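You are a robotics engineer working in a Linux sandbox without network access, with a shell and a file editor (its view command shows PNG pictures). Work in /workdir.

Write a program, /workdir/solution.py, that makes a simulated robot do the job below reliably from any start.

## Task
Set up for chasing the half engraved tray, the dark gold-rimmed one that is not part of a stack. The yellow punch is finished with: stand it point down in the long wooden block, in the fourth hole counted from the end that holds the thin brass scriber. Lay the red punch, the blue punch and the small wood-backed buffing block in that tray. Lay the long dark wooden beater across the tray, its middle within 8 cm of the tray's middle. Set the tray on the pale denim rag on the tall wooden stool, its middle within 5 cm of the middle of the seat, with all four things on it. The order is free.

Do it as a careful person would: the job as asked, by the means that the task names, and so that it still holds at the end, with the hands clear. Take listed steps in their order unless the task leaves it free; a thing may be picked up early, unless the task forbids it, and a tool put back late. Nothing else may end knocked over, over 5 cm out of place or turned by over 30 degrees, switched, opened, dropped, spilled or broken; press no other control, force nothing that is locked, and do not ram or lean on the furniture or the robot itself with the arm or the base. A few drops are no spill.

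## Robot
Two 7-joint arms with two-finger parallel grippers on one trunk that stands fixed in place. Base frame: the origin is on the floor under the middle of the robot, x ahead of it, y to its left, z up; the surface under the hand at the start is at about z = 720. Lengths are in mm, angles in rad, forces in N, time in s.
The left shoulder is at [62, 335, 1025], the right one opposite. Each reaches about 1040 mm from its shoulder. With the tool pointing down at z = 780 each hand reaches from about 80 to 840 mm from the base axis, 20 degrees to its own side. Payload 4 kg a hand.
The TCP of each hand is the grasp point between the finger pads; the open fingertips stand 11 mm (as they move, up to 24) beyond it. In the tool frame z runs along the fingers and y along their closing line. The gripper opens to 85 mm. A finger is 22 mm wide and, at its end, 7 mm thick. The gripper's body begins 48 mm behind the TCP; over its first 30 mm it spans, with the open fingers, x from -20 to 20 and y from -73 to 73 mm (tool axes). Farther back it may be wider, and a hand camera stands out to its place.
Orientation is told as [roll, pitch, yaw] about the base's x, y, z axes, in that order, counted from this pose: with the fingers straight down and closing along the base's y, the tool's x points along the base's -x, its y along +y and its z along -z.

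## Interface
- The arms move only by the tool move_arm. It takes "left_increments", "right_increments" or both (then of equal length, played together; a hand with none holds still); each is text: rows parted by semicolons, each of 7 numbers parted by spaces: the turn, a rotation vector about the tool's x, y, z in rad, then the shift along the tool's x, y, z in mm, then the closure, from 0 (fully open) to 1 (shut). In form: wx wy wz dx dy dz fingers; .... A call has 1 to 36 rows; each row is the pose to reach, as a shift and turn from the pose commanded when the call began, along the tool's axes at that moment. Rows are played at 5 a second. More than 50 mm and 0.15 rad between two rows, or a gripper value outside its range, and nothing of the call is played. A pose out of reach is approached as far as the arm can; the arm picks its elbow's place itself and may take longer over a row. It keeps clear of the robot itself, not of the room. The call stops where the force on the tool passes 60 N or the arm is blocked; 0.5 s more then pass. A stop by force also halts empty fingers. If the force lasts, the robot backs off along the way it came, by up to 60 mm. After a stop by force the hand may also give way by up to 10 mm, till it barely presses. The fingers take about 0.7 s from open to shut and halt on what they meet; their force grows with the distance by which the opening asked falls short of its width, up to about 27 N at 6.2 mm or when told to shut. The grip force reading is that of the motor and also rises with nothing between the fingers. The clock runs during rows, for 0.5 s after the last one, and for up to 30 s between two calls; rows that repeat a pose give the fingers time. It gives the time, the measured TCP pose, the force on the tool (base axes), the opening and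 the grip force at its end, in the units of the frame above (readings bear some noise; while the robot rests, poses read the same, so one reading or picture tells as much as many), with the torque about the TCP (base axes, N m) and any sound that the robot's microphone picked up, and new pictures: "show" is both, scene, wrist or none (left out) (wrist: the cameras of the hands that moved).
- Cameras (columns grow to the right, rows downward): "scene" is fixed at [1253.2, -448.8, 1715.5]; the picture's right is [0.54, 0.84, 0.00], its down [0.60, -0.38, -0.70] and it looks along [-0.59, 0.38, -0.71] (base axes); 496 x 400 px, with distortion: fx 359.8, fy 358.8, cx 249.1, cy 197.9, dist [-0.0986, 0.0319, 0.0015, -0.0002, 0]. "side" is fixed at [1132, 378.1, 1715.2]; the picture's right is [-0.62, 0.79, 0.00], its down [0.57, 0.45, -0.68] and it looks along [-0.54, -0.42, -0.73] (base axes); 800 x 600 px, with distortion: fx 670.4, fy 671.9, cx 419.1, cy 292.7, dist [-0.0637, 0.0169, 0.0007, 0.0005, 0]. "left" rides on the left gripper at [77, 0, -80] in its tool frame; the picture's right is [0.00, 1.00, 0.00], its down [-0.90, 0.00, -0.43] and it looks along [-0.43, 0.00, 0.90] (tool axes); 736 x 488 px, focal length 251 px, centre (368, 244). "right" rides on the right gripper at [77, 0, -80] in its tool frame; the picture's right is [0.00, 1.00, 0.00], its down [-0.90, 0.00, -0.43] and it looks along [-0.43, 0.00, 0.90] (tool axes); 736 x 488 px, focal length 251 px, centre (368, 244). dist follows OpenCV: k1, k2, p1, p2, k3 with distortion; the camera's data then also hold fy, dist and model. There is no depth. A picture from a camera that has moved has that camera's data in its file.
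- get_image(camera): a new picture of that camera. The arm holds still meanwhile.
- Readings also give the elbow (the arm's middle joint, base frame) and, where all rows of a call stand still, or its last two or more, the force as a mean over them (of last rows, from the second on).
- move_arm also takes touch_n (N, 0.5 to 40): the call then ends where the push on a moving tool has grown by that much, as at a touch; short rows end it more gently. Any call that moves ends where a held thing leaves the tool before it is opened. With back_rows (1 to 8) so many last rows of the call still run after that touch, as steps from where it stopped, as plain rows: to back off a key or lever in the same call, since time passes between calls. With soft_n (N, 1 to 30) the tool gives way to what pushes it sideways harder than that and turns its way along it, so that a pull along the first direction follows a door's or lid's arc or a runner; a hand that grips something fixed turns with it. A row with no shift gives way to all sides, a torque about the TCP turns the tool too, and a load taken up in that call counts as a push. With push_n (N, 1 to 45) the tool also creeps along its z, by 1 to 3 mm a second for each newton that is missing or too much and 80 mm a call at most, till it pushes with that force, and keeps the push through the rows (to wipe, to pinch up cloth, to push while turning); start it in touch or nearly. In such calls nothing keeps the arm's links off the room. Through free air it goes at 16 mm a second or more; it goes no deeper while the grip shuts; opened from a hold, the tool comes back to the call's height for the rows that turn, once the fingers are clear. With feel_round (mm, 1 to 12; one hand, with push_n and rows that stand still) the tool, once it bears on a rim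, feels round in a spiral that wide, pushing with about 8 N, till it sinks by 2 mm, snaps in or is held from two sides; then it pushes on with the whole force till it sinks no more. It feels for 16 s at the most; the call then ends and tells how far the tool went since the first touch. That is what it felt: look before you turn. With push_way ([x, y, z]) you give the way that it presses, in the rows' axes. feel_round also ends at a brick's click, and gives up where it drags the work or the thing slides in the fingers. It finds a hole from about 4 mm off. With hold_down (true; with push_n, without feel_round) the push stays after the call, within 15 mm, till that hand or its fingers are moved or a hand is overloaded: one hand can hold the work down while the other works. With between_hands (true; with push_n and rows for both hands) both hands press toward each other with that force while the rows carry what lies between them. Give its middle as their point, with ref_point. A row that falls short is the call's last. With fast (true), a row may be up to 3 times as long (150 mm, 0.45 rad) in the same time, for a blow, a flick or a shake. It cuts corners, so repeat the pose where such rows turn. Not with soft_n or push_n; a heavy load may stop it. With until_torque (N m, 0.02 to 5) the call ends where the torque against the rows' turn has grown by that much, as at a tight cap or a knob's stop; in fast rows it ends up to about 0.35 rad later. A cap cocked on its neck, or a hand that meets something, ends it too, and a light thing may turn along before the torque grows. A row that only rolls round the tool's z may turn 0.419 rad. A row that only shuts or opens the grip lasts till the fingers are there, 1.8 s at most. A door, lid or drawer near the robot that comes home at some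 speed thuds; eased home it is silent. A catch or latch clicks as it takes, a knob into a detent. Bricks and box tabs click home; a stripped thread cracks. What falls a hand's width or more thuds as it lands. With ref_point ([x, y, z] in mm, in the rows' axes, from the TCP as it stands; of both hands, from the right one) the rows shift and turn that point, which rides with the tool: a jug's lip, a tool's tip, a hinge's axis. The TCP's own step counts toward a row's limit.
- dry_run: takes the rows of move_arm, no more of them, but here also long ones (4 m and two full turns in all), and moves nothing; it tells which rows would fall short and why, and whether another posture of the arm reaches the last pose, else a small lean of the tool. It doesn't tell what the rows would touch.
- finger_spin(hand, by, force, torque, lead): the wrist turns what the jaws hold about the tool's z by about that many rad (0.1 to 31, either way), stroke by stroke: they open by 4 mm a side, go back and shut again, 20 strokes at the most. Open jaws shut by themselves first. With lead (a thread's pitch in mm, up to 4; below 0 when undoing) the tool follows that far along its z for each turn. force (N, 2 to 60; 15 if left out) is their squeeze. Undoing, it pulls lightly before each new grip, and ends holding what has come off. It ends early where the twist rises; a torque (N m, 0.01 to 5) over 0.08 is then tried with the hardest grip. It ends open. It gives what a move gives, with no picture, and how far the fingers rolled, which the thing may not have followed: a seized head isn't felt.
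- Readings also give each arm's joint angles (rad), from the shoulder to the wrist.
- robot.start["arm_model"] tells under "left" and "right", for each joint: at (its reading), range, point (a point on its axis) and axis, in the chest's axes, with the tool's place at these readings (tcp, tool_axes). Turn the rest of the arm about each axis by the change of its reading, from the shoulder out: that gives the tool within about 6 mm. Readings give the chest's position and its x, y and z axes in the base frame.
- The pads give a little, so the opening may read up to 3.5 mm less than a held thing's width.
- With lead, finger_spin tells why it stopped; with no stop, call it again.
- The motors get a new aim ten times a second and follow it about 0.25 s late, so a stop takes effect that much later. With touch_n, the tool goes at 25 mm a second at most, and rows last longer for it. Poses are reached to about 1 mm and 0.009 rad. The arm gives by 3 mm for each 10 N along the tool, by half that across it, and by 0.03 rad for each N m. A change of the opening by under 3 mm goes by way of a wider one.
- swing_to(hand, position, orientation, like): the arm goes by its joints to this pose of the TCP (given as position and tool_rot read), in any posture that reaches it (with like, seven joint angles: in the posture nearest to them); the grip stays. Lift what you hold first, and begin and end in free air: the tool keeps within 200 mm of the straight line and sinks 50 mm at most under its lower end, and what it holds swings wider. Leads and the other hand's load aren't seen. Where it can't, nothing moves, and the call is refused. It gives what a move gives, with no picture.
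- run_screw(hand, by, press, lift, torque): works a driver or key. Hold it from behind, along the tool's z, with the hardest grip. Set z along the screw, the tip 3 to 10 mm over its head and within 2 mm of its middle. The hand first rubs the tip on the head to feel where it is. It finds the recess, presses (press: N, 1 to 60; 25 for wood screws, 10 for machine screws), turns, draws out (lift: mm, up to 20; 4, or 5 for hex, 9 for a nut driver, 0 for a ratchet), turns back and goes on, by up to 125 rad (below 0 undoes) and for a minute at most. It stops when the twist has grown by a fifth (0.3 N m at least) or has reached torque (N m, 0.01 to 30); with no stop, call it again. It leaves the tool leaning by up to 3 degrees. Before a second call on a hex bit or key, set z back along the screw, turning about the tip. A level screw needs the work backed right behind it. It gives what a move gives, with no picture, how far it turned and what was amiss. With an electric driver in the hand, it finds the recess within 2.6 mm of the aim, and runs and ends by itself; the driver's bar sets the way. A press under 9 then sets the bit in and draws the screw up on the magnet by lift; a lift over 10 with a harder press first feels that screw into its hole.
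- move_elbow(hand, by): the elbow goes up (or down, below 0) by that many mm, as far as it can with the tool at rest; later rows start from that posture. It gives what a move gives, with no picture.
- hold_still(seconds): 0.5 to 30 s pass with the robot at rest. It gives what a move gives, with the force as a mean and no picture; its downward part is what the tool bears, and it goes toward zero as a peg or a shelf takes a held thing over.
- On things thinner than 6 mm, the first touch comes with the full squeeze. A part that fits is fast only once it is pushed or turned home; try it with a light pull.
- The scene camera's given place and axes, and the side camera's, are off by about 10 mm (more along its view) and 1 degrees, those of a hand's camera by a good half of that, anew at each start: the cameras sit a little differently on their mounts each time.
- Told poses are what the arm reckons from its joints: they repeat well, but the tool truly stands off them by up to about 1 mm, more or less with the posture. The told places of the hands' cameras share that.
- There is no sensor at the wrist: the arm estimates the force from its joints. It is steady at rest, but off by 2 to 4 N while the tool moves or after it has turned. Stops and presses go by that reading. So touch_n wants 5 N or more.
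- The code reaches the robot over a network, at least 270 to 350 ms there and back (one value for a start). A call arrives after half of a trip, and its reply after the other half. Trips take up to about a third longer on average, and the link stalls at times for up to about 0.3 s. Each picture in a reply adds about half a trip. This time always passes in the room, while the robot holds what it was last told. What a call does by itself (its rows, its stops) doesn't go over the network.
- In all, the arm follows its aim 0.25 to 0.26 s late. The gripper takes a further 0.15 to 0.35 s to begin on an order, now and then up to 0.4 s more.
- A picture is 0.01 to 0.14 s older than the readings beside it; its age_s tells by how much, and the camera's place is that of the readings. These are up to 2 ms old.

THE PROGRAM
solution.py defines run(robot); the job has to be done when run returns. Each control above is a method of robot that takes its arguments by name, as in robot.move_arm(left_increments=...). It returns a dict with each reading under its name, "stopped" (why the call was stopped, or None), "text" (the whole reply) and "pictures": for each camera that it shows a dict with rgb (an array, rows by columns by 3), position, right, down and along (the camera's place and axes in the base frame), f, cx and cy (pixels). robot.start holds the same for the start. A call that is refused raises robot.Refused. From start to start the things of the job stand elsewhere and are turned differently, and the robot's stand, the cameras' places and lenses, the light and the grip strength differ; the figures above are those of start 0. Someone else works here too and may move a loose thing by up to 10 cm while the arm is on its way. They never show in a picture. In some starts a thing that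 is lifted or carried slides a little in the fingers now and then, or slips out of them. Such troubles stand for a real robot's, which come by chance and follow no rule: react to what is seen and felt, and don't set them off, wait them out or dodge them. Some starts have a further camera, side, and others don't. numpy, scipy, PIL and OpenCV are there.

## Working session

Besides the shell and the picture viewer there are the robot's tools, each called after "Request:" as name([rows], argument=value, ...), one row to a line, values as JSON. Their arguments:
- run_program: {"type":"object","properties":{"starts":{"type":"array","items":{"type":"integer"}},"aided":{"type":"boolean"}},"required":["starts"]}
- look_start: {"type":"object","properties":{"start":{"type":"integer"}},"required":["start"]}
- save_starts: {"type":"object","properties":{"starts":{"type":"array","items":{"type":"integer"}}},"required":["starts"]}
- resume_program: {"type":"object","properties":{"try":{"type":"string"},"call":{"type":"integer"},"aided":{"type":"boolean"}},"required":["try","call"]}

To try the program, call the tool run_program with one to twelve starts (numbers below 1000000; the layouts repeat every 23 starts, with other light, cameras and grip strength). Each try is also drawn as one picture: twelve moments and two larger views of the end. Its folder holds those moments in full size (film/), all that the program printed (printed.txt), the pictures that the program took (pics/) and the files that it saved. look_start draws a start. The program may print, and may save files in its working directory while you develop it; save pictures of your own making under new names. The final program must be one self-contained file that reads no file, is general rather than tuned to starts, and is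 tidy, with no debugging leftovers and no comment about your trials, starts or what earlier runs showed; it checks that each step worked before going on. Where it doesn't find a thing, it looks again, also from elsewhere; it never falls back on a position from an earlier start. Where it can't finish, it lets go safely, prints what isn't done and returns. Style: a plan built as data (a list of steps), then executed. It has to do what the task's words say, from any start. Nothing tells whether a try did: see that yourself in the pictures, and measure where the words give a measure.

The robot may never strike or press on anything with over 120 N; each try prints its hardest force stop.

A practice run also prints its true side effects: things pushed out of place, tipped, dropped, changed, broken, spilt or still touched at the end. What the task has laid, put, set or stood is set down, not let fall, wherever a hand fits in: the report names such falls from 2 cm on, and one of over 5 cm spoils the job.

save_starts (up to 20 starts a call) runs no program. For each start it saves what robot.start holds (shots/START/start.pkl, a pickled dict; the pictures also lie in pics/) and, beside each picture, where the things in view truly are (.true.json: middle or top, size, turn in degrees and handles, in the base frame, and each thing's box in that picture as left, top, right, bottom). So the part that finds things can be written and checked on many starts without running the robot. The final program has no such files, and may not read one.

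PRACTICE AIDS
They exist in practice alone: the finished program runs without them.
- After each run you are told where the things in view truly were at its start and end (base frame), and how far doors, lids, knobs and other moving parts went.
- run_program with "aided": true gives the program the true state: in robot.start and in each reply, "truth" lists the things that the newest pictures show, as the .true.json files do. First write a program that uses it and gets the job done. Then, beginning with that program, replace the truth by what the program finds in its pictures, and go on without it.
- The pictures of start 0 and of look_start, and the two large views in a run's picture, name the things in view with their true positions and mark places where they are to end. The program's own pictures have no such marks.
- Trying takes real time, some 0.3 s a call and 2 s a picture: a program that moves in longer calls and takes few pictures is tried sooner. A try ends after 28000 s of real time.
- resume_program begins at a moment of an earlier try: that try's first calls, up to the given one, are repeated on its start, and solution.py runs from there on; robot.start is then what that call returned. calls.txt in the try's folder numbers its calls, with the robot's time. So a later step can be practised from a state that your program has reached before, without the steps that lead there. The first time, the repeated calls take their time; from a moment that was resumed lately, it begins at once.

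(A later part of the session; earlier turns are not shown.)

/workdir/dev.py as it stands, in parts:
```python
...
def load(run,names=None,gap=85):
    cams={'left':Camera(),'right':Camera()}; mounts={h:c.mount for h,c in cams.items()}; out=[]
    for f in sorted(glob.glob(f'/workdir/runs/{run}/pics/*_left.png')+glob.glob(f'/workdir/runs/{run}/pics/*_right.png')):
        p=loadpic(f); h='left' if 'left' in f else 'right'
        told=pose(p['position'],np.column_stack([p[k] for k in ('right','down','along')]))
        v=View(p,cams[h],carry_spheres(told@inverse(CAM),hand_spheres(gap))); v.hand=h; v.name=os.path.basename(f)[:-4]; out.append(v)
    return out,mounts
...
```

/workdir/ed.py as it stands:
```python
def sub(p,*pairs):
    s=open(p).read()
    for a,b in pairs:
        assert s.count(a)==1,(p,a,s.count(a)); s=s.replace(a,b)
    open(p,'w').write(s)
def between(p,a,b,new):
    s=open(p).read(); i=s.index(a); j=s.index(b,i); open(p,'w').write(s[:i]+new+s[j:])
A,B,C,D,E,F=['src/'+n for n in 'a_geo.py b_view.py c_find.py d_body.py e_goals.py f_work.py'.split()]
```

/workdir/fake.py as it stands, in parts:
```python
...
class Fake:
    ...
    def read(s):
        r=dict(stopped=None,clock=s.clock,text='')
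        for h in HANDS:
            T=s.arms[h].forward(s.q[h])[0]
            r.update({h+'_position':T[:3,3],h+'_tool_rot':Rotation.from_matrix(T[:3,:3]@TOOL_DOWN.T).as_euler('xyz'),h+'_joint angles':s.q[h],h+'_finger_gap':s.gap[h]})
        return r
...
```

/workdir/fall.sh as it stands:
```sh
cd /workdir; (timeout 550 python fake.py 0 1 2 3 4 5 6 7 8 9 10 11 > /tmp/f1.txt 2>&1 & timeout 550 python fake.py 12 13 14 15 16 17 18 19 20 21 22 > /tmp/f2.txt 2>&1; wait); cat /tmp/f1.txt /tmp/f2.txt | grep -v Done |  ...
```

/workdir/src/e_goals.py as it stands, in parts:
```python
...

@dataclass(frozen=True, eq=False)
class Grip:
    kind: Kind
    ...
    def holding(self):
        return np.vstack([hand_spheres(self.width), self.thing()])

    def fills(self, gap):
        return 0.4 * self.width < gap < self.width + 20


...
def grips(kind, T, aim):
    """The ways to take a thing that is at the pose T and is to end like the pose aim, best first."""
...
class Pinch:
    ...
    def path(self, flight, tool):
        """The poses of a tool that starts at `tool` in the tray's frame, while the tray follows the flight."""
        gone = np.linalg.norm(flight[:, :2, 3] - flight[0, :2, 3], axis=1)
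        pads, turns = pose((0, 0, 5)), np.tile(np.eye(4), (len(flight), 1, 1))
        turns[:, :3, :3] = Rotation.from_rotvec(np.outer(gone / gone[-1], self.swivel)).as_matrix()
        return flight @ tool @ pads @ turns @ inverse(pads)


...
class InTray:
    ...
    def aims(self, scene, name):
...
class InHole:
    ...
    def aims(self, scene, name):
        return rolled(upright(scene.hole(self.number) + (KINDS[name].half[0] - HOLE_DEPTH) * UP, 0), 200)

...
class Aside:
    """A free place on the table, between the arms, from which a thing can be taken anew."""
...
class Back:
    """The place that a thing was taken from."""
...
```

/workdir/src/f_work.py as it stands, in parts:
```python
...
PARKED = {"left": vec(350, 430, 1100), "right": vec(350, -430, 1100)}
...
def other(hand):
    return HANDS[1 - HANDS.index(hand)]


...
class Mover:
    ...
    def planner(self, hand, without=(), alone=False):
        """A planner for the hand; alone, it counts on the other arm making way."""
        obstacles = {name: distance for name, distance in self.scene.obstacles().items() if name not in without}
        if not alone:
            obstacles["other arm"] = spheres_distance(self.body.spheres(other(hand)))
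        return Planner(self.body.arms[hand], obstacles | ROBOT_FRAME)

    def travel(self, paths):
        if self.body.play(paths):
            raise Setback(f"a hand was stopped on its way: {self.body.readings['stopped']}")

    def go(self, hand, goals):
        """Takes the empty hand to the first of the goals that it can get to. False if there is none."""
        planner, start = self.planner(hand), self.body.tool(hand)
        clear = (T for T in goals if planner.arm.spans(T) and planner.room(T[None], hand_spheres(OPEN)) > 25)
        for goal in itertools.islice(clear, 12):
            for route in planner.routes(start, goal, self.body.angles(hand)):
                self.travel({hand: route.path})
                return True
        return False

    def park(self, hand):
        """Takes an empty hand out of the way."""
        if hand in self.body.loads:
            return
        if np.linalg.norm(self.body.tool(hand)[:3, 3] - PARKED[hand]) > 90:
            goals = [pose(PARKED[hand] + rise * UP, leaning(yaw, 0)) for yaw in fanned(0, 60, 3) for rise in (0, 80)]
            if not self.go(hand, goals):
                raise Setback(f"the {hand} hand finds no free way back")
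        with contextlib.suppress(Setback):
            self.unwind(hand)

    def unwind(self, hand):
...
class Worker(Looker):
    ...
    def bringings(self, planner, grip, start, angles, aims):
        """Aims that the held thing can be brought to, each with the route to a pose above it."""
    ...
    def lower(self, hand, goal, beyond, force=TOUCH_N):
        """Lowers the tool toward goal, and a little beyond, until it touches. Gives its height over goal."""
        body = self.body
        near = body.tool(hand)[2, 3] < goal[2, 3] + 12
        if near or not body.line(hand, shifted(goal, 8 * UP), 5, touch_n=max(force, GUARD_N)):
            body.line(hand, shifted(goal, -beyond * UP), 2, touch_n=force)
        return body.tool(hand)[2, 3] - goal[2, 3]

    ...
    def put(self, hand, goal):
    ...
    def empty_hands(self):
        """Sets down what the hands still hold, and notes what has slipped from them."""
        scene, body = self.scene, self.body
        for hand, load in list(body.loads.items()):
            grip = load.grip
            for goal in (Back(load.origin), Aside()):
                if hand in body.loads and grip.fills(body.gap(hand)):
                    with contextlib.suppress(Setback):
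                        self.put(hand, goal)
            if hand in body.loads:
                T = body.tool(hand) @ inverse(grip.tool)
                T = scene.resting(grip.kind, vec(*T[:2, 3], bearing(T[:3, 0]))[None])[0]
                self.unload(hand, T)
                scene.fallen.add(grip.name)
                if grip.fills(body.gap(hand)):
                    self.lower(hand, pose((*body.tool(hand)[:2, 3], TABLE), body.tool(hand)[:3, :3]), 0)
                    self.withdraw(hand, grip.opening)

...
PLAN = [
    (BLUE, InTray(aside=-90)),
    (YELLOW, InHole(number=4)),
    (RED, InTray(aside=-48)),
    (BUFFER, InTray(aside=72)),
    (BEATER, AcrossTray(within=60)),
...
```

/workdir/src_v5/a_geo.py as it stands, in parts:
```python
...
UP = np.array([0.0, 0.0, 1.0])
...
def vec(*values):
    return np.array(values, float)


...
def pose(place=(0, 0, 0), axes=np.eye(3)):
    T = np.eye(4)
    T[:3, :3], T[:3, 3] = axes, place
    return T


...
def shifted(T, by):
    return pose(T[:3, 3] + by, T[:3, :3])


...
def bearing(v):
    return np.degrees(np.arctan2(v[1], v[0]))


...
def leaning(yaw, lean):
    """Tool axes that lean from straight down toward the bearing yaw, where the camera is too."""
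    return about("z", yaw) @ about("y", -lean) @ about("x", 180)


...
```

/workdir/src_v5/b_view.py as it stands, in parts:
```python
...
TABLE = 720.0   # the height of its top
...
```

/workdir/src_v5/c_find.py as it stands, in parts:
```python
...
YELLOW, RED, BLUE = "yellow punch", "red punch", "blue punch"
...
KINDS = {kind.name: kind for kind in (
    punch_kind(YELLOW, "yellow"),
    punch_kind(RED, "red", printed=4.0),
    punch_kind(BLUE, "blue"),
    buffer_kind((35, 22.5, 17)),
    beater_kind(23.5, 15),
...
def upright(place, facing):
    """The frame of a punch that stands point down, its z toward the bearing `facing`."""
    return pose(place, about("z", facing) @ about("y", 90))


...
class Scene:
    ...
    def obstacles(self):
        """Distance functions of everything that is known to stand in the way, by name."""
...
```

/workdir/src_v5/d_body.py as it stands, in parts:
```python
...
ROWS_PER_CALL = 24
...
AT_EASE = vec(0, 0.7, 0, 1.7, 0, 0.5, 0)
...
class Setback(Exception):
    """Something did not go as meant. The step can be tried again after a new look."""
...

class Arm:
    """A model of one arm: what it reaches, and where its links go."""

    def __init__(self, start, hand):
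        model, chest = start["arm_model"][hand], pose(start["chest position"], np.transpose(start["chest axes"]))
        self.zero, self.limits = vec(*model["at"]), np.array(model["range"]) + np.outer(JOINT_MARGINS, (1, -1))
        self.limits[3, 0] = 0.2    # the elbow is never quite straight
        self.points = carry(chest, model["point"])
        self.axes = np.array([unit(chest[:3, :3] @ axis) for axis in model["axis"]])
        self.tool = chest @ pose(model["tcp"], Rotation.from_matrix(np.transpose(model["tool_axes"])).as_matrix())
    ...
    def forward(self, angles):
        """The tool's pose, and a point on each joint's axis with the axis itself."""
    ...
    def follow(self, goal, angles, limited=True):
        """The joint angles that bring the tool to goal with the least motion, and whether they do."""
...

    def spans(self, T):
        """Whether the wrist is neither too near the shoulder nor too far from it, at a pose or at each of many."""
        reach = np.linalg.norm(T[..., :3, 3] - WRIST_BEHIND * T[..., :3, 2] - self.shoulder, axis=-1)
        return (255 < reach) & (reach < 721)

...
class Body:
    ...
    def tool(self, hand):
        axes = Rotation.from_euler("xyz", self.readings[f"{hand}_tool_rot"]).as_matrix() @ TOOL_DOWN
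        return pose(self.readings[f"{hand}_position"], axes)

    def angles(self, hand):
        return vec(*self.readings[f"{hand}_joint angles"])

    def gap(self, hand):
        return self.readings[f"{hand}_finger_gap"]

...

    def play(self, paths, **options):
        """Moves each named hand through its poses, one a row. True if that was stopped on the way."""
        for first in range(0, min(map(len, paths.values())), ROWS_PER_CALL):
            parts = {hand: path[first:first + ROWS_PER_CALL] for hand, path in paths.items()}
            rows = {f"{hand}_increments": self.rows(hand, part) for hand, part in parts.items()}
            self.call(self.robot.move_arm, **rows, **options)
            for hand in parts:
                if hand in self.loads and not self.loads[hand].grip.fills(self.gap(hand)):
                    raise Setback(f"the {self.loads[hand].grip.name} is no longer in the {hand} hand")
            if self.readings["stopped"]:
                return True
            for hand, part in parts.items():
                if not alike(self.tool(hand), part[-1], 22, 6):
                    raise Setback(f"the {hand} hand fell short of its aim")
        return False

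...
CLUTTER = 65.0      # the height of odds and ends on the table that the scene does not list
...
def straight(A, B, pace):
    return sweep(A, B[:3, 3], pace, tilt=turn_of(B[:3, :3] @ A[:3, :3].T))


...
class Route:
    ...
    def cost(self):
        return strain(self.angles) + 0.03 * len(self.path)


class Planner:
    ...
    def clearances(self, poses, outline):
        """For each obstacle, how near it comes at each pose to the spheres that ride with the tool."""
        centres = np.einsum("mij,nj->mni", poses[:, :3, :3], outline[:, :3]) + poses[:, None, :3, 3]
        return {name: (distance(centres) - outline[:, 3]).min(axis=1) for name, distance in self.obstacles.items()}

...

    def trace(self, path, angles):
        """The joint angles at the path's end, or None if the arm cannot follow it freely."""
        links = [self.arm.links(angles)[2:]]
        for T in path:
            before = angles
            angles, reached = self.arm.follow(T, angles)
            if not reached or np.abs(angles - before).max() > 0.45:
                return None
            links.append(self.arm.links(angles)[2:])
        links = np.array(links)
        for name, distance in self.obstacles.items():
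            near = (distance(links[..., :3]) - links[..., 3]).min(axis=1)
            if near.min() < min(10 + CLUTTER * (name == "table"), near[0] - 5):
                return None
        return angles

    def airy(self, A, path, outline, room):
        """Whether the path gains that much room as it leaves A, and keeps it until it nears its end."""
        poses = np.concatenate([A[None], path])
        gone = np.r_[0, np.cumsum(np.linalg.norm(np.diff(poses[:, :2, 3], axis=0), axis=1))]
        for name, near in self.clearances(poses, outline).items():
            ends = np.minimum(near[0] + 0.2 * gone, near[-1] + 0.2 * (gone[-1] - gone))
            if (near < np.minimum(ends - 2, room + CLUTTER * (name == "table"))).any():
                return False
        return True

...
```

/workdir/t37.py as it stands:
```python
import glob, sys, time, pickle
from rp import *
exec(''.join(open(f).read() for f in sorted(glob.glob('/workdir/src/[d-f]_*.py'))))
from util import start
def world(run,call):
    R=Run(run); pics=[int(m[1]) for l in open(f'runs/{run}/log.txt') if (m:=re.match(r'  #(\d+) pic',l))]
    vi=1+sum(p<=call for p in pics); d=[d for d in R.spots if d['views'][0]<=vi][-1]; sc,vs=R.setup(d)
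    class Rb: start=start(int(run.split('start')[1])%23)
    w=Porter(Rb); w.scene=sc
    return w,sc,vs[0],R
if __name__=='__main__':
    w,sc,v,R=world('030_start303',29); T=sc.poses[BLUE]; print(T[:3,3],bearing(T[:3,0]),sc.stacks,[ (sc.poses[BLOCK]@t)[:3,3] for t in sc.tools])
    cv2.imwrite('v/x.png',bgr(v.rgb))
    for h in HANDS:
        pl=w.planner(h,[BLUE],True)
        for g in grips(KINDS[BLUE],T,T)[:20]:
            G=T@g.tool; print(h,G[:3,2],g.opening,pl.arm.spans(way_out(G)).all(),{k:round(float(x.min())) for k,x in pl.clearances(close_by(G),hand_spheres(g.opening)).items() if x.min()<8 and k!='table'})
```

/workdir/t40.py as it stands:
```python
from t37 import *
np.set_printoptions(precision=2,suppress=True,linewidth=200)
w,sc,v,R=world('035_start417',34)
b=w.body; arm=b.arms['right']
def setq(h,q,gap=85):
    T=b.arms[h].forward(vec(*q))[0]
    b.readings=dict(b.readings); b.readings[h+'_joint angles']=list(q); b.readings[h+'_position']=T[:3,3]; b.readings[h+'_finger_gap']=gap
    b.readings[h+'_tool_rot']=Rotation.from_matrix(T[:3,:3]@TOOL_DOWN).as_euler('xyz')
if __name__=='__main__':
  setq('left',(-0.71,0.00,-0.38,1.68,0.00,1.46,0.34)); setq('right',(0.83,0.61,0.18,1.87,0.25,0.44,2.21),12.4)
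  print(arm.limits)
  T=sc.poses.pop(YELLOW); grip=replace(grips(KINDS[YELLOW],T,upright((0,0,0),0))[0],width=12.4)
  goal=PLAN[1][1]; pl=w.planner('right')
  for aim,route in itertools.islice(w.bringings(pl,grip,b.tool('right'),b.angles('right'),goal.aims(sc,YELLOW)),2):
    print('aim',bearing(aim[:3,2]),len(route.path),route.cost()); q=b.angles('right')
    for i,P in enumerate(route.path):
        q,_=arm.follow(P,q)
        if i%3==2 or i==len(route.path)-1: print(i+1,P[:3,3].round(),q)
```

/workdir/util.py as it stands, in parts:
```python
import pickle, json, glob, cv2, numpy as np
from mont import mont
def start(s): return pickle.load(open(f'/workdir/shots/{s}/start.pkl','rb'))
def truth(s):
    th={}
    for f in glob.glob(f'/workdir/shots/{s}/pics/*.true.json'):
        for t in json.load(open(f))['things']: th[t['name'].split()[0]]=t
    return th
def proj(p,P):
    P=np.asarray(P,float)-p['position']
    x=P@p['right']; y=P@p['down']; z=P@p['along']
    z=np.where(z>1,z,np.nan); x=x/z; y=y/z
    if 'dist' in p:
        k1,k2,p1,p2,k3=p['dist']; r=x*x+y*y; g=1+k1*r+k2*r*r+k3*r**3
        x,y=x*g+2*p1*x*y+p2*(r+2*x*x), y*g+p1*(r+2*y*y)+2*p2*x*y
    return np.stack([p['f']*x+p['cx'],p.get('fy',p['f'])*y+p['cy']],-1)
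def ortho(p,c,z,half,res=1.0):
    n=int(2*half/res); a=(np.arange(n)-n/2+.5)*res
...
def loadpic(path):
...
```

```bash
cd /workdir; for f in runs/02[57]*/log.txt runs/030*/log.txt; do echo $f; awk '/^STEP/{s=$2} s=="yellow" && /CLOSE/{on=1} on&&/move/{l=$0} on&&/TRAVEL/{split(l,a,"q="); print "   ", substr(a[1],1,50), substr(a[2],1,42), $3} /AIM|SETBACK/{on=0}' $f | head -4; done; grep '#47' runs/035_start417/log.txt
```

```text
runs/025_start101/log.txt
      #44 move t=133 r n=13 p=[460.4 312.2 900.7] F=[- 1.11 1.08 -0.43 1.44 -1.11 -1.23 0.79 righ 0.03
      #46 move t=138 l n=20 p=[ 498.5  325.8 1005.3] F -0.06 0.56 0.24 1.33 -0.40 1.62 2.51 left  0.04
runs/025_start102/log.txt
      #57 move t=168 r n=14 p=[507.9 315.2 900.8] F=[  1.04 1.10 -0.41 1.37 -1.06 -1.15 0.83 righ 0.03
      #59 move t=174 l n=20 p=[ 546.9  328.3 1006.3] F -0.49 0.76 -0.67 1.09 0.07 1.64 2.09 left  0.01
runs/025_start104/log.txt
      #58 move t=167 r n=19 p=[510.6 213.9 901.5] F=[1 1.03 0.95 -0.26 1.74 -0.99 -1.13 0.54 righ 0.02
      #60 move t=173 l n=22 p=[ 538.7  232.4 1005.8] F 0.16 0.56 0.37 1.36 -0.59 1.50 2.15 left j 0.02
runs/025_start105/log.txt
      #46 move t=158 r n=10 p=[462.4 309.8 901.8] F=[- 1.14 0.96 -0.16 1.67 -0.82 -0.94 0.50 righ 0.02
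      #48 move t=163 l n=16 p=[ 483.1  333.2 1005.7] F -0.76 0.50 -0.70 1.56 -0.12 1.27 1.79 left 0.01
runs/025_start106/log.txt
      #47 move t=144 r n=13 p=[510.9 212.8 901.6] F=[  1.00 0.96 -0.31 1.75 -0.97 -1.17 0.54 righ 0.01
      #49 move t=151 l n=22 p=[ 538.2  230.9 1006.1] F 0.18 0.56 0.40 1.36 -0.59 1.50 2.15 left j 0.02
runs/025_start16/log.txt
      #57 move t=172 r n=6 p=[510.9 264.3 903. ] F=[ 0 1.09 1.00 -0.23 1.57 -1.08 -1.07 0.64 righ 0.01
      #59 move t=178 l n=23 p=[ 536.2  282.7 1005.8] F -0.55 0.62 -0.68 1.36 -0.06 1.34 1.72 left 0.01
runs/027_start207/log.txt
      #59 move t=176 r n=13 p=[509.6 213.  901.3] F=[- 0.74 1.10 -0.76 1.74 -0.83 -1.44 0.78 righ 0.01
      #61 move t=181 l n=18 p=[ 538.7  231.6 1005.8] F 0.06 0.54 0.19 1.36 -0.50 1.45 2.08 left j 0.02
runs/027_start209/log.txt
      #101 move t=285 r n=14 p=[460.7 212.5 901.8] F=[ 0.86 1.06 -0.69 1.80 -0.92 -1.48 0.68 righ 0.01
      #103 move t=291 l n=18 p=[ 489.3  230.3 1006.2]  0.10 0.44 0.24 1.53 -0.50 1.41 2.14 left j 0.02
runs/027_start212/log.txt
      #45 move t=143 r n=13 p=[459.3 214.2 901.2] F=[  1.10 0.94 -0.31 1.80 -1.05 -1.24 0.51 righ 0.03
      #47 move t=149 l n=18 p=[ 489.8  232.1 1006.3] F 0.20 0.45 0.39 1.53 -0.56 1.44 2.20 left j 0.01
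runs/027_start215/log.txt
      #88 move t=281 r n=23 p=[461.1 208.1 901.2] F=[  1.19 0.86 0.04 2.02 -0.61 -1.02 0.14 right 0.01
      #90 move t=286 l n=18 p=[ 489.3  230.2 1006.4] F -0.16 0.45 -0.17 1.51 -0.35 1.35 2.00 left 0.02
runs/027_start216/log.txt
      #45 move t=146 r n=10 p=[462.7 307.9 902. ] F=[- 0.94 1.03 -0.50 1.67 -0.76 -1.12 0.69 righ 0.01
      #47 move t=152 l n=16 p=[ 483.4  333.1 1005.5] F -0.70 0.48 -0.61 1.56 -0.17 1.28 1.85 left 0.01
runs/027_start220/log.txt
      #45 move t=162 r n=10 p=[462.2 308.1 901.6] F=[  1.15 0.95 -0.15 1.68 -0.81 -0.94 0.48 righ 0.01
      #47 move t=167 l n=16 p=[ 481.5  331.9 1006. ] F -0.74 0.49 -0.68 1.56 -0.13 1.28 1.81 left 0.01
runs/030_start301/log.txt
      #90 move t=269 r n=2 p=[464.6 206.5 901.4] F=[2. 0.73 0.99 -0.62 2.00 -0.59 -1.31 0.58 righ 0.01
      #92 move t=276 l n=20 p=[ 491.2  230.5 1006. ] F -0.37 0.50 -0.49 1.50 -0.21 1.31 1.86 left 0.02
runs/030_start302/log.txt
      #80 move t=228 r n=13 p=[509.6 263.7 901.8] F=[  0.85 1.12 -0.69 1.56 -0.89 -1.36 0.83 righ 0.00
      #82 move t=234 l n=20 p=[ 534.8  282.5 1006.3] F -0.30 0.53 -0.23 1.39 -0.32 1.37 1.93 left 0.02
runs/030_start303/log.txt
      #77 move t=239 r n=21 p=[512.9 261.  901.5] F=[- 1.25 0.93 0.22 1.78 -0.59 -0.78 0.10 right 0.01
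      #79 move t=244 l n=17 p=[ 535.9  283.8 1005.8] F -0.34 0.54 -0.29 1.38 -0.28 1.36 1.90 left 0.01
runs/030_start304/log.txt
      #138 move t=375 l n=12 p=[466.6 236.9 900.9] F=[ 1.75 -1.41 1.92 2.44 0.45 -0.09 1.25 left  0.08
      #140 move t=380 r n=16 p=[473.5 167.9 935.8] F=[ 0.52 0.71 -0.41 1.35 0.02 0.77 0.63 right  0.02
  #47 move t=158 r n=24 touch p=[508.8 264.4 886.5] F=[ 0.4  0.9 -0.2] gap=12.4 gf=29 q=1.77 2.09 2.24 1.60 -1.96 0.92 -0.20 right hand out of reach, approached as far as the arm can: row 4 (row 4: the arm would mee | right joints allow a turn about the tool's z of: [0.0, 0.0]
```

```bash
cd /workdir; for f in runs/027_start207 runs/027_start209 runs/027_start212 runs/027_start216 runs/027_start220 runs/025_start102; do echo $f; grep -E 'move|swin|TRAVEL' $f/log.txt | awk '/TRAVEL/{ if($3>0.6){for(i=n-3;i<=n;i++)print L[i]; print $0}; next} {split($0,a,"q="); n++; L[n]=substr(a[1],1,52) "  " substr(a[2],1,42)}'; done; for f in runs/0[23]*/log.txt; do grep -h 'TRAVEL qdiff' $f; done | awk '{b=int($3*10); h[b]++} END{for(k in h)print k/10,h[k]}' | sort -n
```

```text
runs/027_start207
  #424 move t=1155 l n=1 p=[461.9  64.9 773.6] F=[ 0  0.02 0.99 -0.23 2.40 0.62 -0.98 2.07 left 
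  #425 move t=1157 l n=6 p=[439.3 101.3 802.6] F=[ 0  -0.09 0.91 -0.21 2.50 0.73 -0.98 2.07 left
  #426 move t=1164 l n=24 p=[ 465.6  -59.2 1015.6] F  0.78 0.42 0.25 1.51 2.67 -0.98 -2.29 left 
  #427 move t=1166 l n=5 p=[ 502.7  -76.  1016.3] F=  1.14 0.47 0.62 1.52 2.70 -0.83 -2.79 left 
  TRAVEL qdiff 2.33
  #449 move t=1239 l n=1 p=[460.9  66.  773.3] F=[-1  0.05 0.99 -0.20 2.41 0.62 -1.01 2.05 left 
  #450 move t=1241 l n=6 p=[439.5 102.1 803.2] F=[-2  -0.07 0.90 -0.17 2.50 0.75 -1.00 2.04 left
  #451 move t=1248 l n=24 p=[ 669.8  104.9 1175.3] F  0.01 0.68 -1.13 0.90 1.00 1.48 0.47 left j
  #452 move t=1252 l n=12 p=[ 502.4  -76.2 1016.6] F  0.11 0.68 -1.11 1.47 0.86 1.00 -0.60 left 
  TRAVEL qdiff 2.14
runs/027_start209
  #113 swin t=321 r n=1 p=[ 675.8 -306.9 1208.3] F=[  -0.70 0.19 -0.63 1.70 -0.85 0.41 1.12 
  #114 swin t=325 r n=1 p=[ 349.7 -430.3 1099.9] F=[  -0.59 -0.01 -0.25 1.69 0.00 1.46 0.34 
  #115 move t=331 l n=24 p=[ 417.3  159.  1075.9] F=  -0.97 -0.61 -1.32 2.00 -0.04 0.73 -0.83 le
  #116 move t=335 l n=8 p=[402.7 145.4 942.9] F=[-5.  -1.46 -0.67 -2.18 1.97 0.42 0.83 -1.91 lef
  TRAVEL qdiff 1.92
runs/027_start212
  #64 move t=183 r n=23 p=[ 351.7 -429.1 1102.3] F=[  0.91 -0.09 1.16 1.71 0.09 1.47 0.24 right 
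  #65 swin t=187 r n=1 p=[ 349.8 -430.2 1100.8] F=[0  0.05 -0.02 0.38 1.71 0.01 1.46 0.33 
  #66 move t=193 l n=24 p=[ 416.2  159.4 1076.1] F=[  -0.96 -0.57 -1.35 2.00 0.03 0.74 -0.91 lef
  #67 move t=198 l n=8 p=[403.3 145.9 942.9] F=[-3.7  -1.46 -0.66 -2.19 1.97 0.43 0.83 -1.92 lef
  TRAVEL qdiff 1.98
runs/027_start216
  #138 move t=406 r n=22 p=[ 349.  -430.2 1099.1] F=  0.34 -0.04 0.66 1.72 0.02 1.46 0.31 right 
  #139 move t=412 l n=24 p=[ 724.7  264.1 1285.9] F=  -0.51 0.40 -0.86 1.09 0.27 0.88 0.26 left 
  #140 move t=414 l n=4 p=[ 711.4  241.7 1309.6] F=[  -0.37 0.26 -0.69 1.24 0.35 0.70 -0.22 left
  #142 move t=419 l n=12 p=[420.2 227.7 942.1] F=[ 1  1.04 0.48 0.19 2.03 0.81 1.11 -2.41 left j
  TRAVEL qdiff 0.67
runs/027_start220
  #127 move t=398 r n=18 p=[ 349.9 -429.1 1100.9] F=  0.15 -0.03 0.48 1.71 0.01 1.46 0.32 right 
  #128 move t=405 l n=24 p=[ 787.3  258.6 1414.4] F=  0.25 0.27 0.24 1.18 -0.33 0.32 0.56 left j
  #129 move t=407 l n=4 p=[ 704.2  245.5 1307.3] F=[  0.43 0.18 0.39 1.31 -0.19 0.66 0.14 left j
  #131 move t=413 l n=12 p=[414.3 227.3 942.8] F=[-0  1.69 0.73 1.20 2.06 0.23 0.80 -1.75 left j
  TRAVEL qdiff 0.72
runs/025_start102
  #67 move t=197 r n=24 p=[ 357.2 -392.  1098.6] F=[  1.16 -0.27 1.10 1.78 -2.90 -1.42 3.06 righ
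  #68 move t=198 r n=2 p=[ 350.  -430.  1099.9] F=[-  1.32 -0.34 1.27 1.73 -2.82 -1.51 3.06 righ
  #69 move t=203 l n=17 p=[436.6 377.5 942.4] F=[-0.  -1.48 0.41 -0.93 2.40 -1.27 0.46 2.37 left
  #71 move t=208 l n=13 p=[338.9 220.6 883. ] F=[-0.  0.74 0.24 0.45 2.23 -0.18 0.70 -0.14 left 
  TRAVEL qdiff 0.67
  #102 move t=289 l n=7 p=[495.4  89.5 941.9] F=[-0.  0.22 0.34 -0.36 1.96 0.29 0.45 -0.26 left 
  #104 move t=310 l n=11 p=[ 350.9  430.  1099.7] F=  -0.39 -0.01 -0.06 1.70 -0.00 1.46 0.34 lef
  #105 move t=336 r n=24 p=[ 502.1 -369.5  948. ] F=  2.03 -0.24 2.30 2.30 -0.92 0.20 1.34 right
  #106 move t=338 r n=3 p=[ 415.1 -397.2  883.3] F=[  2.44 -0.22 2.80 2.36 -0.34 0.29 0.82 right
  TRAVEL qdiff 1.95
0 936
0.1 72
0.2 33
0.3 11
0.4 9
0.5 6
0.6 2
0.7 1
1.9 3
2.1 1
2.2 1
2.3 1
2.9 1
3.3 1
```

```bash
cd /workdir; cat > t41.py <<'E'
from t40 import *
setq('left',(-0.71,0.00,-0.38,1.68,0.00,1.46,0.34)); setq('right',(0.83,0.61,0.18,1.87,0.25,0.44,2.21),12.4)
T=sc.poses.pop(YELLOW); grip=replace(grips(KINDS[YELLOW],T,upright((0,0,0),0))[0],width=12.4)
goal=PLAN[1][1]; pl=w.planner('right')
for aim,route in itertools.islice(w.bringings(pl,grip,b.tool('right'),b.angles('right'),goal.aims(sc,YELLOW)),2):
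    print('aim',bearing(aim[:3,2]),len(route.path),route.cost())
    for d in (-0.6,-0.3,-0.15,0,0.05,0.1,0.15,0.3,0.6):
        q=arm.follow(b.tool('right'),b.angles('right')+vec(-d,0,d,0,0,0,0))[0]; q0=q; mx=0
        for i,P in enumerate(route.path):
            p=q; q,ok=arm.follow(P,q); mx=max(mx,np.abs(q-p).max())
            if i==47: q48=q
        print(d,q0,q48,q,ok,round(mx,2))
E
python t41.py
```

```text
aim -160.00000000000003 61 2.910290831059425
-0.6 [0.8  0.61 0.13 1.87 0.31 0.45 2.15] [ 0.33  0.75 -0.85  1.8  -1.   -0.49  1.32] [ 0.84  1.12 -0.69  1.57 -0.88 -1.36  0.83] True 0.31
-0.3 [0.81 0.61 0.16 1.87 0.28 0.44 2.18] [ 0.34  0.74 -0.84  1.8  -1.   -0.48  1.32] [ 0.85  1.12 -0.69  1.57 -0.89 -1.36  0.83] True 0.33
-0.15 [0.82 0.61 0.17 1.87 0.26 0.44 2.2 ] [ 0.35  0.73 -0.81  1.8  -0.99 -0.47  1.3 ] [ 0.85  1.11 -0.67  1.57 -0.89 -1.35  0.82] True 0.34
0 [0.83 0.61 0.18 1.87 0.25 0.44 2.21] [ 0.35  0.73 -0.82  1.8  -0.99 -0.47  1.3 ] [ 0.85  1.12 -0.67  1.57 -0.89 -1.35  0.82] True 0.38
0.05 [0.83 0.61 0.18 1.87 0.25 0.44 2.21] [ 1.14  0.59  0.39  1.83 -2.42  0.28  2.31] [ 1.86  1.38  1.26  1.61 -2.93  0.03  1.57] True 0.52
0.1 [0.83 0.61 0.19 1.87 0.24 0.44 2.22] [ 1.14  0.59  0.39  1.83 -2.42  0.28  2.3 ] [ 1.86  1.38  1.26  1.61 -2.93  0.03  1.57] True 0.5
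0.15 [0.84 0.61 0.19 1.87 0.24 0.44 2.22] [ 1.14  0.59  0.39  1.83 -2.42  0.28  2.31] [ 1.86  1.38  1.26  1.61 -2.93  0.03  1.57] True 0.5
0.3 [0.85 0.61 0.21 1.87 0.21 0.44 2.24] [ 1.14  0.59  0.39  1.83 -2.41  0.28  2.3 ] [ 1.86  1.38  1.26  1.61 -2.93  0.03  1.57] True 0.45
0.6 [0.88 0.61 0.25 1.87 0.15 0.43 2.3 ] [ 1.14  0.59  0.39  1.83 -2.42  0.28  2.3 ] [ 1.86  1.38  1.26  1.61 -2.93  0.03  1.57] True 0.41
aim -175.00000000000003 46 2.730087981823327
-0.6 [0.8  0.61 0.13 1.87 0.31 0.45 2.15] [ 1.14  0.59  0.39  1.83 -2.42  0.28  2.3 ] [ 1.21  1.19 -0.2   1.25 -1.38 -1.23  0.77] True 0.07
-0.3 [0.81 0.61 0.16 1.87 0.28 0.44 2.18] [ 1.14  0.59  0.39  1.83 -2.42  0.28  2.3 ] [ 1.18  1.2  -0.24  1.25 -1.35 -1.26  0.77] True 0.07
-0.15 [0.82 0.61 0.17 1.87 0.26 0.44 2.2 ] [ 1.14  0.59  0.39  1.83 -2.42  0.28  2.3 ] [ 1.17  1.2  -0.27  1.25 -1.34 -1.27  0.78] True 0.07
0 [0.83 0.61 0.18 1.87 0.25 0.44 2.21] [ 1.14  0.59  0.39  1.83 -2.42  0.28  2.3 ] [ 1.16  1.2  -0.28  1.25 -1.33 -1.28  0.78] True 0.07
0.05 [0.83 0.61 0.18 1.87 0.25 0.44 2.21] [ 1.14  0.59  0.39  1.83 -2.42  0.28  2.3 ] [ 1.16  1.21 -0.29  1.25 -1.32 -1.29  0.78] True 0.07
0.1 [0.83 0.61 0.19 1.87 0.24 0.44 2.22] [ 1.14  0.59  0.39  1.83 -2.42  0.28  2.3 ] [ 1.16  1.21 -0.3   1.25 -1.32 -1.29  0.78] True 0.07
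0.15 [0.84 0.61 0.19 1.87 0.24 0.44 2.22] [ 1.14  0.59  0.39  1.83 -2.42  0.28  2.3 ] [ 1.16  1.21 -0.3   1.25 -1.31 -1.29  0.78] True 0.07
0.3 [0.85 0.61 0.21 1.87 0.21 0.44 2.24] [ 1.14  0.59  0.39  1.83 -2.42  0.28  2.3 ] [ 1.14  1.21 -0.33  1.25 -1.3  -1.31  0.79] True 0.07
0.6 [0.88 0.61 0.25 1.87 0.15 0.43 2.3 ] [ 1.14  0.59  0.39  1.83 -2.42  0.28  2.3 ] [ 1.11  1.23 -0.41  1.25 -1.24 -1.36  0.8 ] True 0.07
```

```bash
cd /workdir; cat fake.py; cat > e12.py <<'E'
from ed import *
sub(D,('''    def spans(self, T):
''','''    def wavers(self, path, first, last):
        """Whether the arm, which is to follow the path from its first joint angles to its last, would end quite
        otherwise if its elbow began a little aside. That happens close to a singular posture."""
        for nudge in (-0.3, 0.3):
            angles = first + (0, 0, nudge, 0, 0, 0, 0)
            for T in path:
                angles, _ = self.follow(T, angles)
            if np.abs(angles - last).max() > 1:
                return True
        return False

    def spans(self, T):
'''))
between(D,'    def trace(self, path, angles):','    def airy','''    def trace(self, path, angles):
        """The joint angles at the path's end, or None if the arm cannot follow it freely and surely."""
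        postures, longest_step = [angles], 0.0
        for T in path:
            angles, reached = self.arm.follow(T, angles)
            longest_step = max(longest_step, np.abs(angles - postures[-1]).max())
            if not reached or longest_step > 0.45:
                return None
            postures.append(angles)
        if not self.links_pass(postures) or longest_step > 0.15 and self.arm.wavers(path, postures[0], angles):
            return None
        return angles

    def links_pass(self, postures):
        """Whether the arm's links keep clear, or as clear as they begin, in each of the postures."""
        links = np.array([self.arm.links(angles)[2:] for angles in postures])
        for name, distance in self.obstacles.items():
            near = (distance(links[..., :3]) - links[..., 3]).min(axis=1)
            if near.min() < min(10 + CLUTTER * (name == "table"), near[0] - 5):
                return False
        return True

''')
E
python e12.py; cat > t42.py <<'E'
import sys,re
src=open('fake.py').read()
print(src.count('exec'))
E
```

```text
import glob, sys, time, pickle
exec(''.join(open(f).read() for f in sorted(glob.glob('/workdir/src/[a-f]_*.py'))))
from util import truth, start
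np.set_printoptions(precision=2,suppress=True,linewidth=170)
class Fake:
    class Refused(Exception): pass
    def __init__(s,n):
        s.start=start(n); s.arms={h:Arm(s.start,h) for h in HANDS}; s.q={h:vec(*s.start[h+'_joint angles']) for h in HANDS}
        for a in s.arms.values(): a.limits=a.limits+np.outer(JOINT_MARGINS,(-1,1))*0.7
        s.gap={h:85. for h in HANDS}; s.clock=0; s.calls=0; s.width=0; s.start=dict(s.start,**s.read()); s.qs=[]
    def read(s):
        r=dict(stopped=None,clock=s.clock,text='')
        for h in HANDS:
            T=s.arms[h].forward(s.q[h])[0]
            r.update({h+'_position':T[:3,3],h+'_tool_rot':Rotation.from_matrix(T[:3,:3]@TOOL_DOWN.T).as_euler('xyz'),h+'_joint angles':s.q[h],h+'_finger_gap':s.gap[h]})
        return r
    def swing_to(s,hand,position,orientation,like):
        a=s.arms[hand]; q=vec(*like); LOG.append('sw')
        if VERB: print('  swing',hand,s.q[hand],'->',q)
        s.q[hand]=q; s.clock+=2; return s.read()
    def move_arm(s,touch_n=None,**kw):
        s.calls+=1
        for h in HANDS:
            if h+'_increments' in kw:
                rows=np.array([r.split() for r in kw[h+'_increments'].split(';')],float); T0=s.arms[h].forward(s.q[h])[0]; prev=np.eye(4)
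                for r in rows:
                    D=pose(r[3:6],turn(r[:3]))
                    if not alike(prev,D,50,8.59): LOG.append('REFUSED'); raise s.Refused('long row')
                    prev=D
                    q,ok=s.arms[h].follow(T0@D,s.q[h])
                    if not ok: LOG.append('LIMIT')
                    s.q[h]=q
                s.gap[h]=max(85*(1-r[6]),s.width if r[6]==1 else 0); dt=0.2*len(rows)+0.85
        s.clock+=dt
        return s.read()
def setup(w,n,jig=None):
    sc=w.scene; T=truth(n); C=vec(*T['half']['centre'])
    sc.poses={TRAY:level(C),BLOCK:level(C+(0,300,0),90),YELLOW:level(T['yellow']['centre'],0),RED:level(C+(-188,220,-14.5),0),BLUE:upright(C+(0,360,35),0),
      BUFFER:level(T['felt']['centre'],T['felt']['yaw']),BEATER:level(T['wooden']['centre'],T['wooden']['yaw']),SEAT:level(C+(402,222,335),28)}
    sc.seat_half=(190,115); sc.stacks=[vec(C[0]+133,C[1]+625,1010)]; sc.block_read=True; sc.bare=C
    sc.tools=[pose((-100,0,21-34),turn(np.radians([0,10,0])))@upright((0,0,79),0),upright((-60,0,39),0)]
    if jig: jig(sc)
class W(Porter):
    def survey(s):
        list(s.outlooks(OUTLOOKS))
        setup(s,N,JIG); s.look(s.scene.place(SEAT),380); s.look(s.scene.place(BLOCK),290,-50)
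    def refresh(s,view,sought=()): s.scene.doubtful.clear()
    def spot(s,name,*a): s.scene.doubtful.discard(name); return True
    def lower(s,hand,goal,*a): s.body.line(hand,goal,5); return 0
    def close_on(s,hand,T,grip):
        s.body.robot.width=grip.width; r=Worker.close_on(s,hand,T,grip); z=s.body.tool(hand)[:3,2]
        if grip.name!=TRAY: LOG.append('%s %s az%.0f/l%.0f'%(grip.name[:4],hand[0],bearing(s.body.tool(hand)[:3,0] if z[2]<-0.99 else z),np.degrees(np.arccos(min(1,-z[2])))))
        if VERB: print('  take',LOG[-1],T[:3,3],s.body.angles(hand),'t=%.0f cpu=%.1f'%(s.body.robot.clock,time.time()-T0))
        return r
    def unload(s,hand,T):
        z=s.body.tool(hand)[:3,2]; pass
        LOG.append('>%.0f'%bearing(s.body.tool(hand)[:3,0] if z[2]<-0.99 else z))
        if VERB: print('  put ',T[:3,3],LOG[-1],carry(inverse(level(s.scene.place(TRAY),bearing(s.scene.place(TRAY)))),T[:3,3]) if TRAY in s.scene.poses else '',s.body.angles(hand),'t=%.0f cpu=%.1f'%(s.body.robot.clock,time.time()-T0))
        Worker.unload(s,hand,T)
    def plan_carrying(s,goal):
        t=time.time(); r=Porter.plan_carrying(s,goal)
        def d(p):
            T=p.grip.tool; side=bearing(T[:3,3]); L=about('z',-side)@T[:3,:3]
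            return 'side%.0f/sk%.0f/sw%.0f/%s'%(side,np.degrees(np.arcsin(-L[1,2])),np.degrees(np.linalg.norm(p.swivel)),'out' if L[0,0]>0.01 else 'in' if L[0,0]<-0.01 else 'y%+.0f'%L[1,0])
        LOG.append('[%.0fs d=%.0f %s]'%(time.time()-t,bearing(r[0][:3,0]),' '.join(d(p) for p,_ in r[1].values())) if r else 'NOPLAN'); return r
Body.view=lambda *a:1
RealWorker=Worker
def go(n,jig=None,verb=False):
    global N,JIG,VERB,LOG,T0,Worker
    N,JIG,VERB,LOG,T0=n,jig,verb,[],time.time(); r=Fake(n)
    g=dict(globals(),Porter=W); import types; types.FunctionType(run.__code__,g)(r)
    print(n,'t=%.0f calls=%d cpu=%.0f'%(r.clock,r.calls,time.time()-T0),*LOG)
if __name__=='__main__':
    a=list(map(int,sys.argv[1:]))
    for n in a: go(n,verb=len(a)==1)
```

```bash
cd /workdir; cat > t43.py <<'E'
from t40 import *
setq('left',(-0.58,-0.01,-0.24,1.70,-0.01,1.45,0.34)); setq('right',(1.76,2.07,2.26,1.61,-1.96,0.94,-0.18),12.4)
T=sc.poses.pop(YELLOW); grip=replace(grips(KINDS[YELLOW],T,upright((0,0,0),0))[0],width=12.4)
pl=w.planner('right'); q=b.angles('right'); A=b.tool('right')
print(A[:3,3],arm.forward(q)[1][[1,3,5]])
for g in (Back(T),PLAN[1][1]):
  print([ (len(r.path),r.angles) for a,r in itertools.islice(w.bringings(pl,grip,A,q,g.aims(sc,YELLOW)),2)])
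print('up',pl.trace(straight(A,shifted(A,100*UP),25),q))
home=arm.follow(pose(PARKED['right'],leaning(0,0)),AT_EASE)[0]; print(home)
ps=np.linspace(q,home,19); path=np.array([arm.forward(p)[0] for p in ps])
print(path[::2,:3,3].round())
print({k:x.round()[::2] for k,x in pl.clearances(path,grip.holding()).items() if x.min()<100})
L=np.array([arm.links(p)[2:] for p in ps])
print({k:(d(L[...,:3])-L[...,3]).min(axis=1).round()[::2] for k,d in pl.obstacles.items() if (d(L[...,:3])-L[...,3]).min()<100})
print(pl.airy(path[0],path[1:],grip.holding(),25),pl.links_pass(ps))
E
python t43.py
```

```text
[509.34 262.85 901.02] [[  65.22 -329.05 1024.8 ]
 [   6.44   33.34  818.9 ]
 [ 232.98  160.74  995.83]]
[]
[]
up None
[-0.31 -0.01  0.03  1.7   0.    1.46  0.34]
[[ 509.  263.  901.]
 [ 640.   63.  873.]
 [ 663. -109.  824.]
 [ 625. -216.  788.]
 [ 571. -264.  785.]
 [ 525. -285.  821.]
 [ 488. -305.  884.]
 [ 451. -338.  958.]
 [ 405. -383. 1031.]
 [ 350. -430. 1100.]]
{'table': array([117.,  86.,  38.,   8.,  17.,  64., 133., 207., 274., 336.]), 'seat': array([146.,  54., 129., 203., 261., 308., 351., 402., 462., 535.]), 'tray': array([166.,  44.,  13.,   4.,  26.,  53., 123., 212., 305., 399.]), 'punch block': array([ 75., 106., 198., 281., 334., 371., 406., 471., 552., 637.]), 'beater': array([576., 384., 209., 105.,  69.,  80., 125., 189., 249., 313.]), 'blue punch': array([352., 208.,  82.,  54.,  88., 116., 175., 262., 355., 448.]), 'tool 0': array([ 65.,  83., 215., 315., 368., 405., 441., 505., 576., 648.]), 'tool 1': array([ 69., 103., 231., 329., 389., 421., 462., 518., 590., 667.])}
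{'table': array([ 44., 133., 228., 275., 306., 334., 358., 376., 387., 390.]), 'pole': array([-39., -63.,  15.,  78., 138., 188., 223., 242., 249., 243.]), 'crossbar': array([ 19., 108., 204., 250., 281., 309., 333., 351., 362., 365.])}
False False
```

```bash
cd /workdir; cat > e13.py <<'E'
from ed import *
between(D,'    def wavers(','    def spans(','''    def after(self, path, angles):
        """The joint angles once the tool has followed the path as well as it can."""
        for T in path:
            angles, _ = self.follow(T, angles)
        return angles

    def wavers(self, path, first, last):
        """Whether the arm, which is to follow the path from its first joint angles to its last, would end quite
        otherwise if its elbow began a little aside. That happens close to a singular posture."""
        return any(unlike(self.after(path, first + (0, 0, nudge, 0, 0, 0, 0)), last) for nudge in (-0.3, 0.3))

''')
sub(D,('''class Arm:
''','''def unlike(angles, others):
    return np.abs(angles - others).max() > 1


class Arm:
'''),
('''    def play(self, paths, **options):
        """Moves each named hand through its poses, one a row. True if that was stopped on the way."""
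        for first in range(0, min(map(len, paths.values())), ROWS_PER_CALL):
            parts = {hand: path[first:first + ROWS_PER_CALL] for hand, path in paths.items()}
''','''    def play(self, paths, **options):
        """Moves each named hand through its poses, one a row. True if that was stopped on the way."""
        for parts, _ in pieces(paths):
'''),
('''@dataclass
class Load:''','''def pieces(paths):
    """The hands' paths a call at a time, each time with what is left of them."""
    for end in range(ROWS_PER_CALL, min(map(len, paths.values())) + ROWS_PER_CALL, ROWS_PER_CALL):
        yield ({hand: path[end - ROWS_PER_CALL:end] for hand, path in paths.items()},
               {hand: path[end:] for hand, path in paths.items()})


@dataclass
class Load:'''))
between(F,'    def travel(self, paths):','    def go(self','''    def travel(self, paths):
        """Plays the paths. An arm that bends otherwise than foreseen goes on only if it still can do so freely."""
        body = self.body
        for parts, rests in pieces(paths):
            foreseen = {hand: body.arms[hand].after(part, body.angles(hand)) for hand, part in parts.items()}
            if body.play(parts):
                raise Setback(f"a hand was stopped on its way: {body.readings['stopped']}")
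            for hand, rest in rests.items():
                angles = body.angles(hand)
                if unlike(angles, foreseen[hand]) and self.planner(hand, alone=True).trace(rest, angles) is None:
                    raise Setback(f"the {hand} arm cannot go on from the posture that it has taken")

''')
sub(F,('''            grip = load.grip
            for goal in (Back(load.origin), Aside()):
                if hand in body.loads and grip.fills(body.gap(hand)):
                    with contextlib.suppress(Setback):
                        self.put(hand, goal)
''','''            grip = load.grip
            for goal in (Back(load.origin), Aside()):
                if hand in body.loads and grip.fills(body.gap(hand)):
                    with contextlib.suppress(Setback):
                        self.park(other(hand))
                    with contextlib.suppress(Setback):
                        self.put(hand, goal)
'''),
('''                    self.lower(hand, pose((*body.tool(hand)[:2, 3], TABLE), body.tool(hand)[:3, :3]), 0)
''','''                    with contextlib.suppress(Setback):
                        self.lower(hand, pose((*body.tool(hand)[:2, 3], TABLE), body.tool(hand)[:3, :3]), 0)
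'''))
E
python e13.py; awk 'length>120' src/*.py; python t40.py | grep aim; sh fall.sh
```

```text
aim -160.00000000000003 62 2.93920893749532
aim -175.00000000000003 46 2.730087981823327
1 0 t=288 cpu=13 blue r 37/l64 >169 sw sw yell r -0/l18 >20 red  l 0/l0 >-11 buff l 85/l0 >-11 beat r 177/l0 >-11 [3s d=0 side110/sk10/sw12/in side-90/sk-30/sw12/out]
1 1 t=281 cpu=14 blue r 11/l64 >-0 yell r 0/l18 >20 sw red  l 0/l0 >-0 buff l -124/l0 >-0 beat r -12/l0 >-0 [3s d=-10 side110/sk10/sw24/in side-94/sk-30/sw6/out]
1 Setback: a move was refused: long row.
1 2 t=293 cpu=12 blue r 40/l64 >-12 yell r -0/l18 >20 LIMIT LIMIT REFUSED sw sw sw red  l -0/l0 >-12 buff l 123/l15 >168 beat r 6/l0 >-12 [2s d=0 side118/sk-10/sw12/out side-94/sk-30/sw0/out]
1 3 t=289 cpu=23 blue r 39/l64 >175 sw yell r -0/l18 >35 LIMIT sw sw sw red  l -0/l0 >-5 buff l -140/l0 >-5 beat r -165/l0 >-5 [3s d=0 side110/sk10/sw12/in side-94/sk-30/sw12/out]
1 4 t=283 cpu=22 blue r 39/l64 >175 sw sw yell r -0/l18 >35 LIMIT sw sw sw red  l 90/l11 >85 buff l -4/l0 >-5 beat r 15/l0 >-5 [3s d=0 side110/sk10/sw12/in side-94/sk-30/sw12/out]
1 Setback: a move was refused: long row.
1 5 t=293 cpu=12 blue r 40/l64 >-12 yell r -0/l18 >20 LIMIT LIMIT REFUSED sw sw sw red  l -0/l0 >-12 buff l 167/l15 >168 beat r 0/l0 >-12 [2s d=0 side118/sk-10/sw12/out side-94/sk-30/sw0/out]
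1 Setback: a move was refused: long row.
1 6 t=299 cpu=14 blue r 42/l64 >-6 yell r -0/l18 >20 LIMIT LIMIT REFUSED sw sw sw red  l -0/l0 >-6 buff l 177/l15 >-96 beat r 68/l20 >-6 [2s d=0 side118/sk-10/sw12/out side-90/sk-30/sw6/out]
1 Setback: a move was refused: long row.
1 7 t=314 cpu=15 blue r 42/l64 >-6 yell r -0/l18 >20 LIMIT LIMIT REFUSED sw sw sw red  l -0/l0 >-6 buff l 130/l0 >-6 beat r -155/l0 >-6 [3s d=0 side118/sk-10/sw12/out side-90/sk-30/sw6/out]
1 Setback: a move was refused: long row.
1 8 t=298 cpu=12 blue r 40/l64 >-12 sw yell r -0/l18 >20 LIMIT LIMIT REFUSED sw sw sw red  l -0/l0 >-12 buff l 101/l15 >168 beat r -42/l0 >-12 [2s d=0 side118/sk-10/sw12/out side-94/sk-30/sw0/out]
1 9 t=301 cpu=20 blue r 44/l72 >-0 yell r -0/l18 >35 sw sw sw red  l -0/l0 >0 buff l -170/l15 >-180 beat r 145/l0 >0 [3s d=0 side118/sk-10/sw18/out side-94/sk-20/sw12/out] sw
1 10 t=289 cpu=14 blue r 11/l64 >-0 yell r 0/l18 >20 sw red  l 0/l0 >0 buff l 155/l0 >0 beat r 7/l0 >0 [3s d=-10 side110/sk10/sw24/in side-94/sk-30/sw6/out]
1 Setback: a move was refused: long row.
1 11 t=292 cpu=14 blue r 42/l64 >-6 yell r -0/l18 >20 LIMIT LIMIT REFUSED sw sw sw red  l -0/l0 >-6 buff l -55/l0 >-6 beat r 15/l0 >-6 [3s d=0 side118/sk-10/sw12/out side-90/sk-30/sw6/out] sw
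1 12 t=283 cpu=12 blue r 37/l64 >169 sw sw yell r -0/l18 >20 sw red  l 0/l0 >-11 buff l -146/l0 >-11 beat r -42/l0 >-11 [3s d=0 side110/sk10/sw12/in side-90/sk-30/sw12/out]
1 13 t=314 cpu=19 blue r 44/l72 >-0 yell r -0/l18 >35 sw sw sw red  l -0/l0 >0 buff l 124/l0 >0 beat r -154/l0 >0 [2s d=0 side118/sk-10/sw18/out side-94/sk-20/sw12/out]
1 14 t=281 cpu=13 blue r 37/l64 >169 sw sw yell r -0/l18 >20 red  l 0/l0 >-11 buff l -125/l0 >-11 beat r -2/l0 >-11 sw [3s d=0 side110/sk10/sw12/in side-90/sk-30/sw12/out]
1 15 t=299 cpu=15 blue r 42/l64 >-6 yell r -0/l18 >20 sw sw sw red  l -0/l0 >-6 buff l -121/l15 >174 beat r -67/l0 >-6 [3s d=0 side118/sk-10/sw12/out side-90/sk-30/sw6/out] sw
1 16 t=294 cpu=23 blue r 39/l64 >175 sw yell r -0/l18 >35 LIMIT sw sw sw red  l 0/l0 >-5 buff l 132/l0 >-5 beat r -173/l0 >-5 [3s d=0 side110/sk10/sw12/in side-94/sk-30/sw12/out]
1 17 t=286 cpu=14 blue r 11/l64 >-0 yell r -0/l18 >20 sw red  l -0/l0 >0 buff l -43/l0 >-0 beat r 29/l0 >-0 [3s d=-10 side110/sk10/sw24/in side-94/sk-30/sw6/out]
1 18 t=284 cpu=14 blue r 11/l64 >-0 yell r -0/l18 >20 sw red  l -0/l0 >0 buff l 59/l0 >0 beat r 161/l0 >0 [3s d=-10 side110/sk10/sw24/in side-94/sk-30/sw6/out]
1 19 t=281 cpu=13 blue r 37/l64 >169 sw yell r -0/l18 >20 red  l -0/l0 >-11 buff l -140/l0 >-11 beat r -11/l0 >-11 sw [3s d=0 side110/sk10/sw12/in side-90/sk-30/sw12/out]
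1 20 t=312 cpu=20 blue r 44/l72 >-0 yell r -0/l18 >35 sw sw sw red  l 180/l15 >0 buff l -164/l0 >-0 beat r -158/l0 >0 [2s d=0 side118/sk-10/sw18/out side-94/sk-20/sw12/out]
1 21 t=281 cpu=12 blue r 37/l64 >169 sw yell r -0/l18 >20 red  l 0/l0 >-11 buff l 8/l0 >-11 beat r 164/l0 >169 [3s d=0 side110/sk10/sw12/in side-90/sk-30/sw12/out] sw
1 22 t=291 cpu=21 blue r 39/l64 >175 sw sw yell r -0/l18 >35 LIMIT sw sw sw red  l 0/l0 >-5 buff l 59/l0 >-5 beat r -154/l0 >-5 [2s d=0 side110/sk10/sw12/in side-94/sk-30/sw12/out]
```

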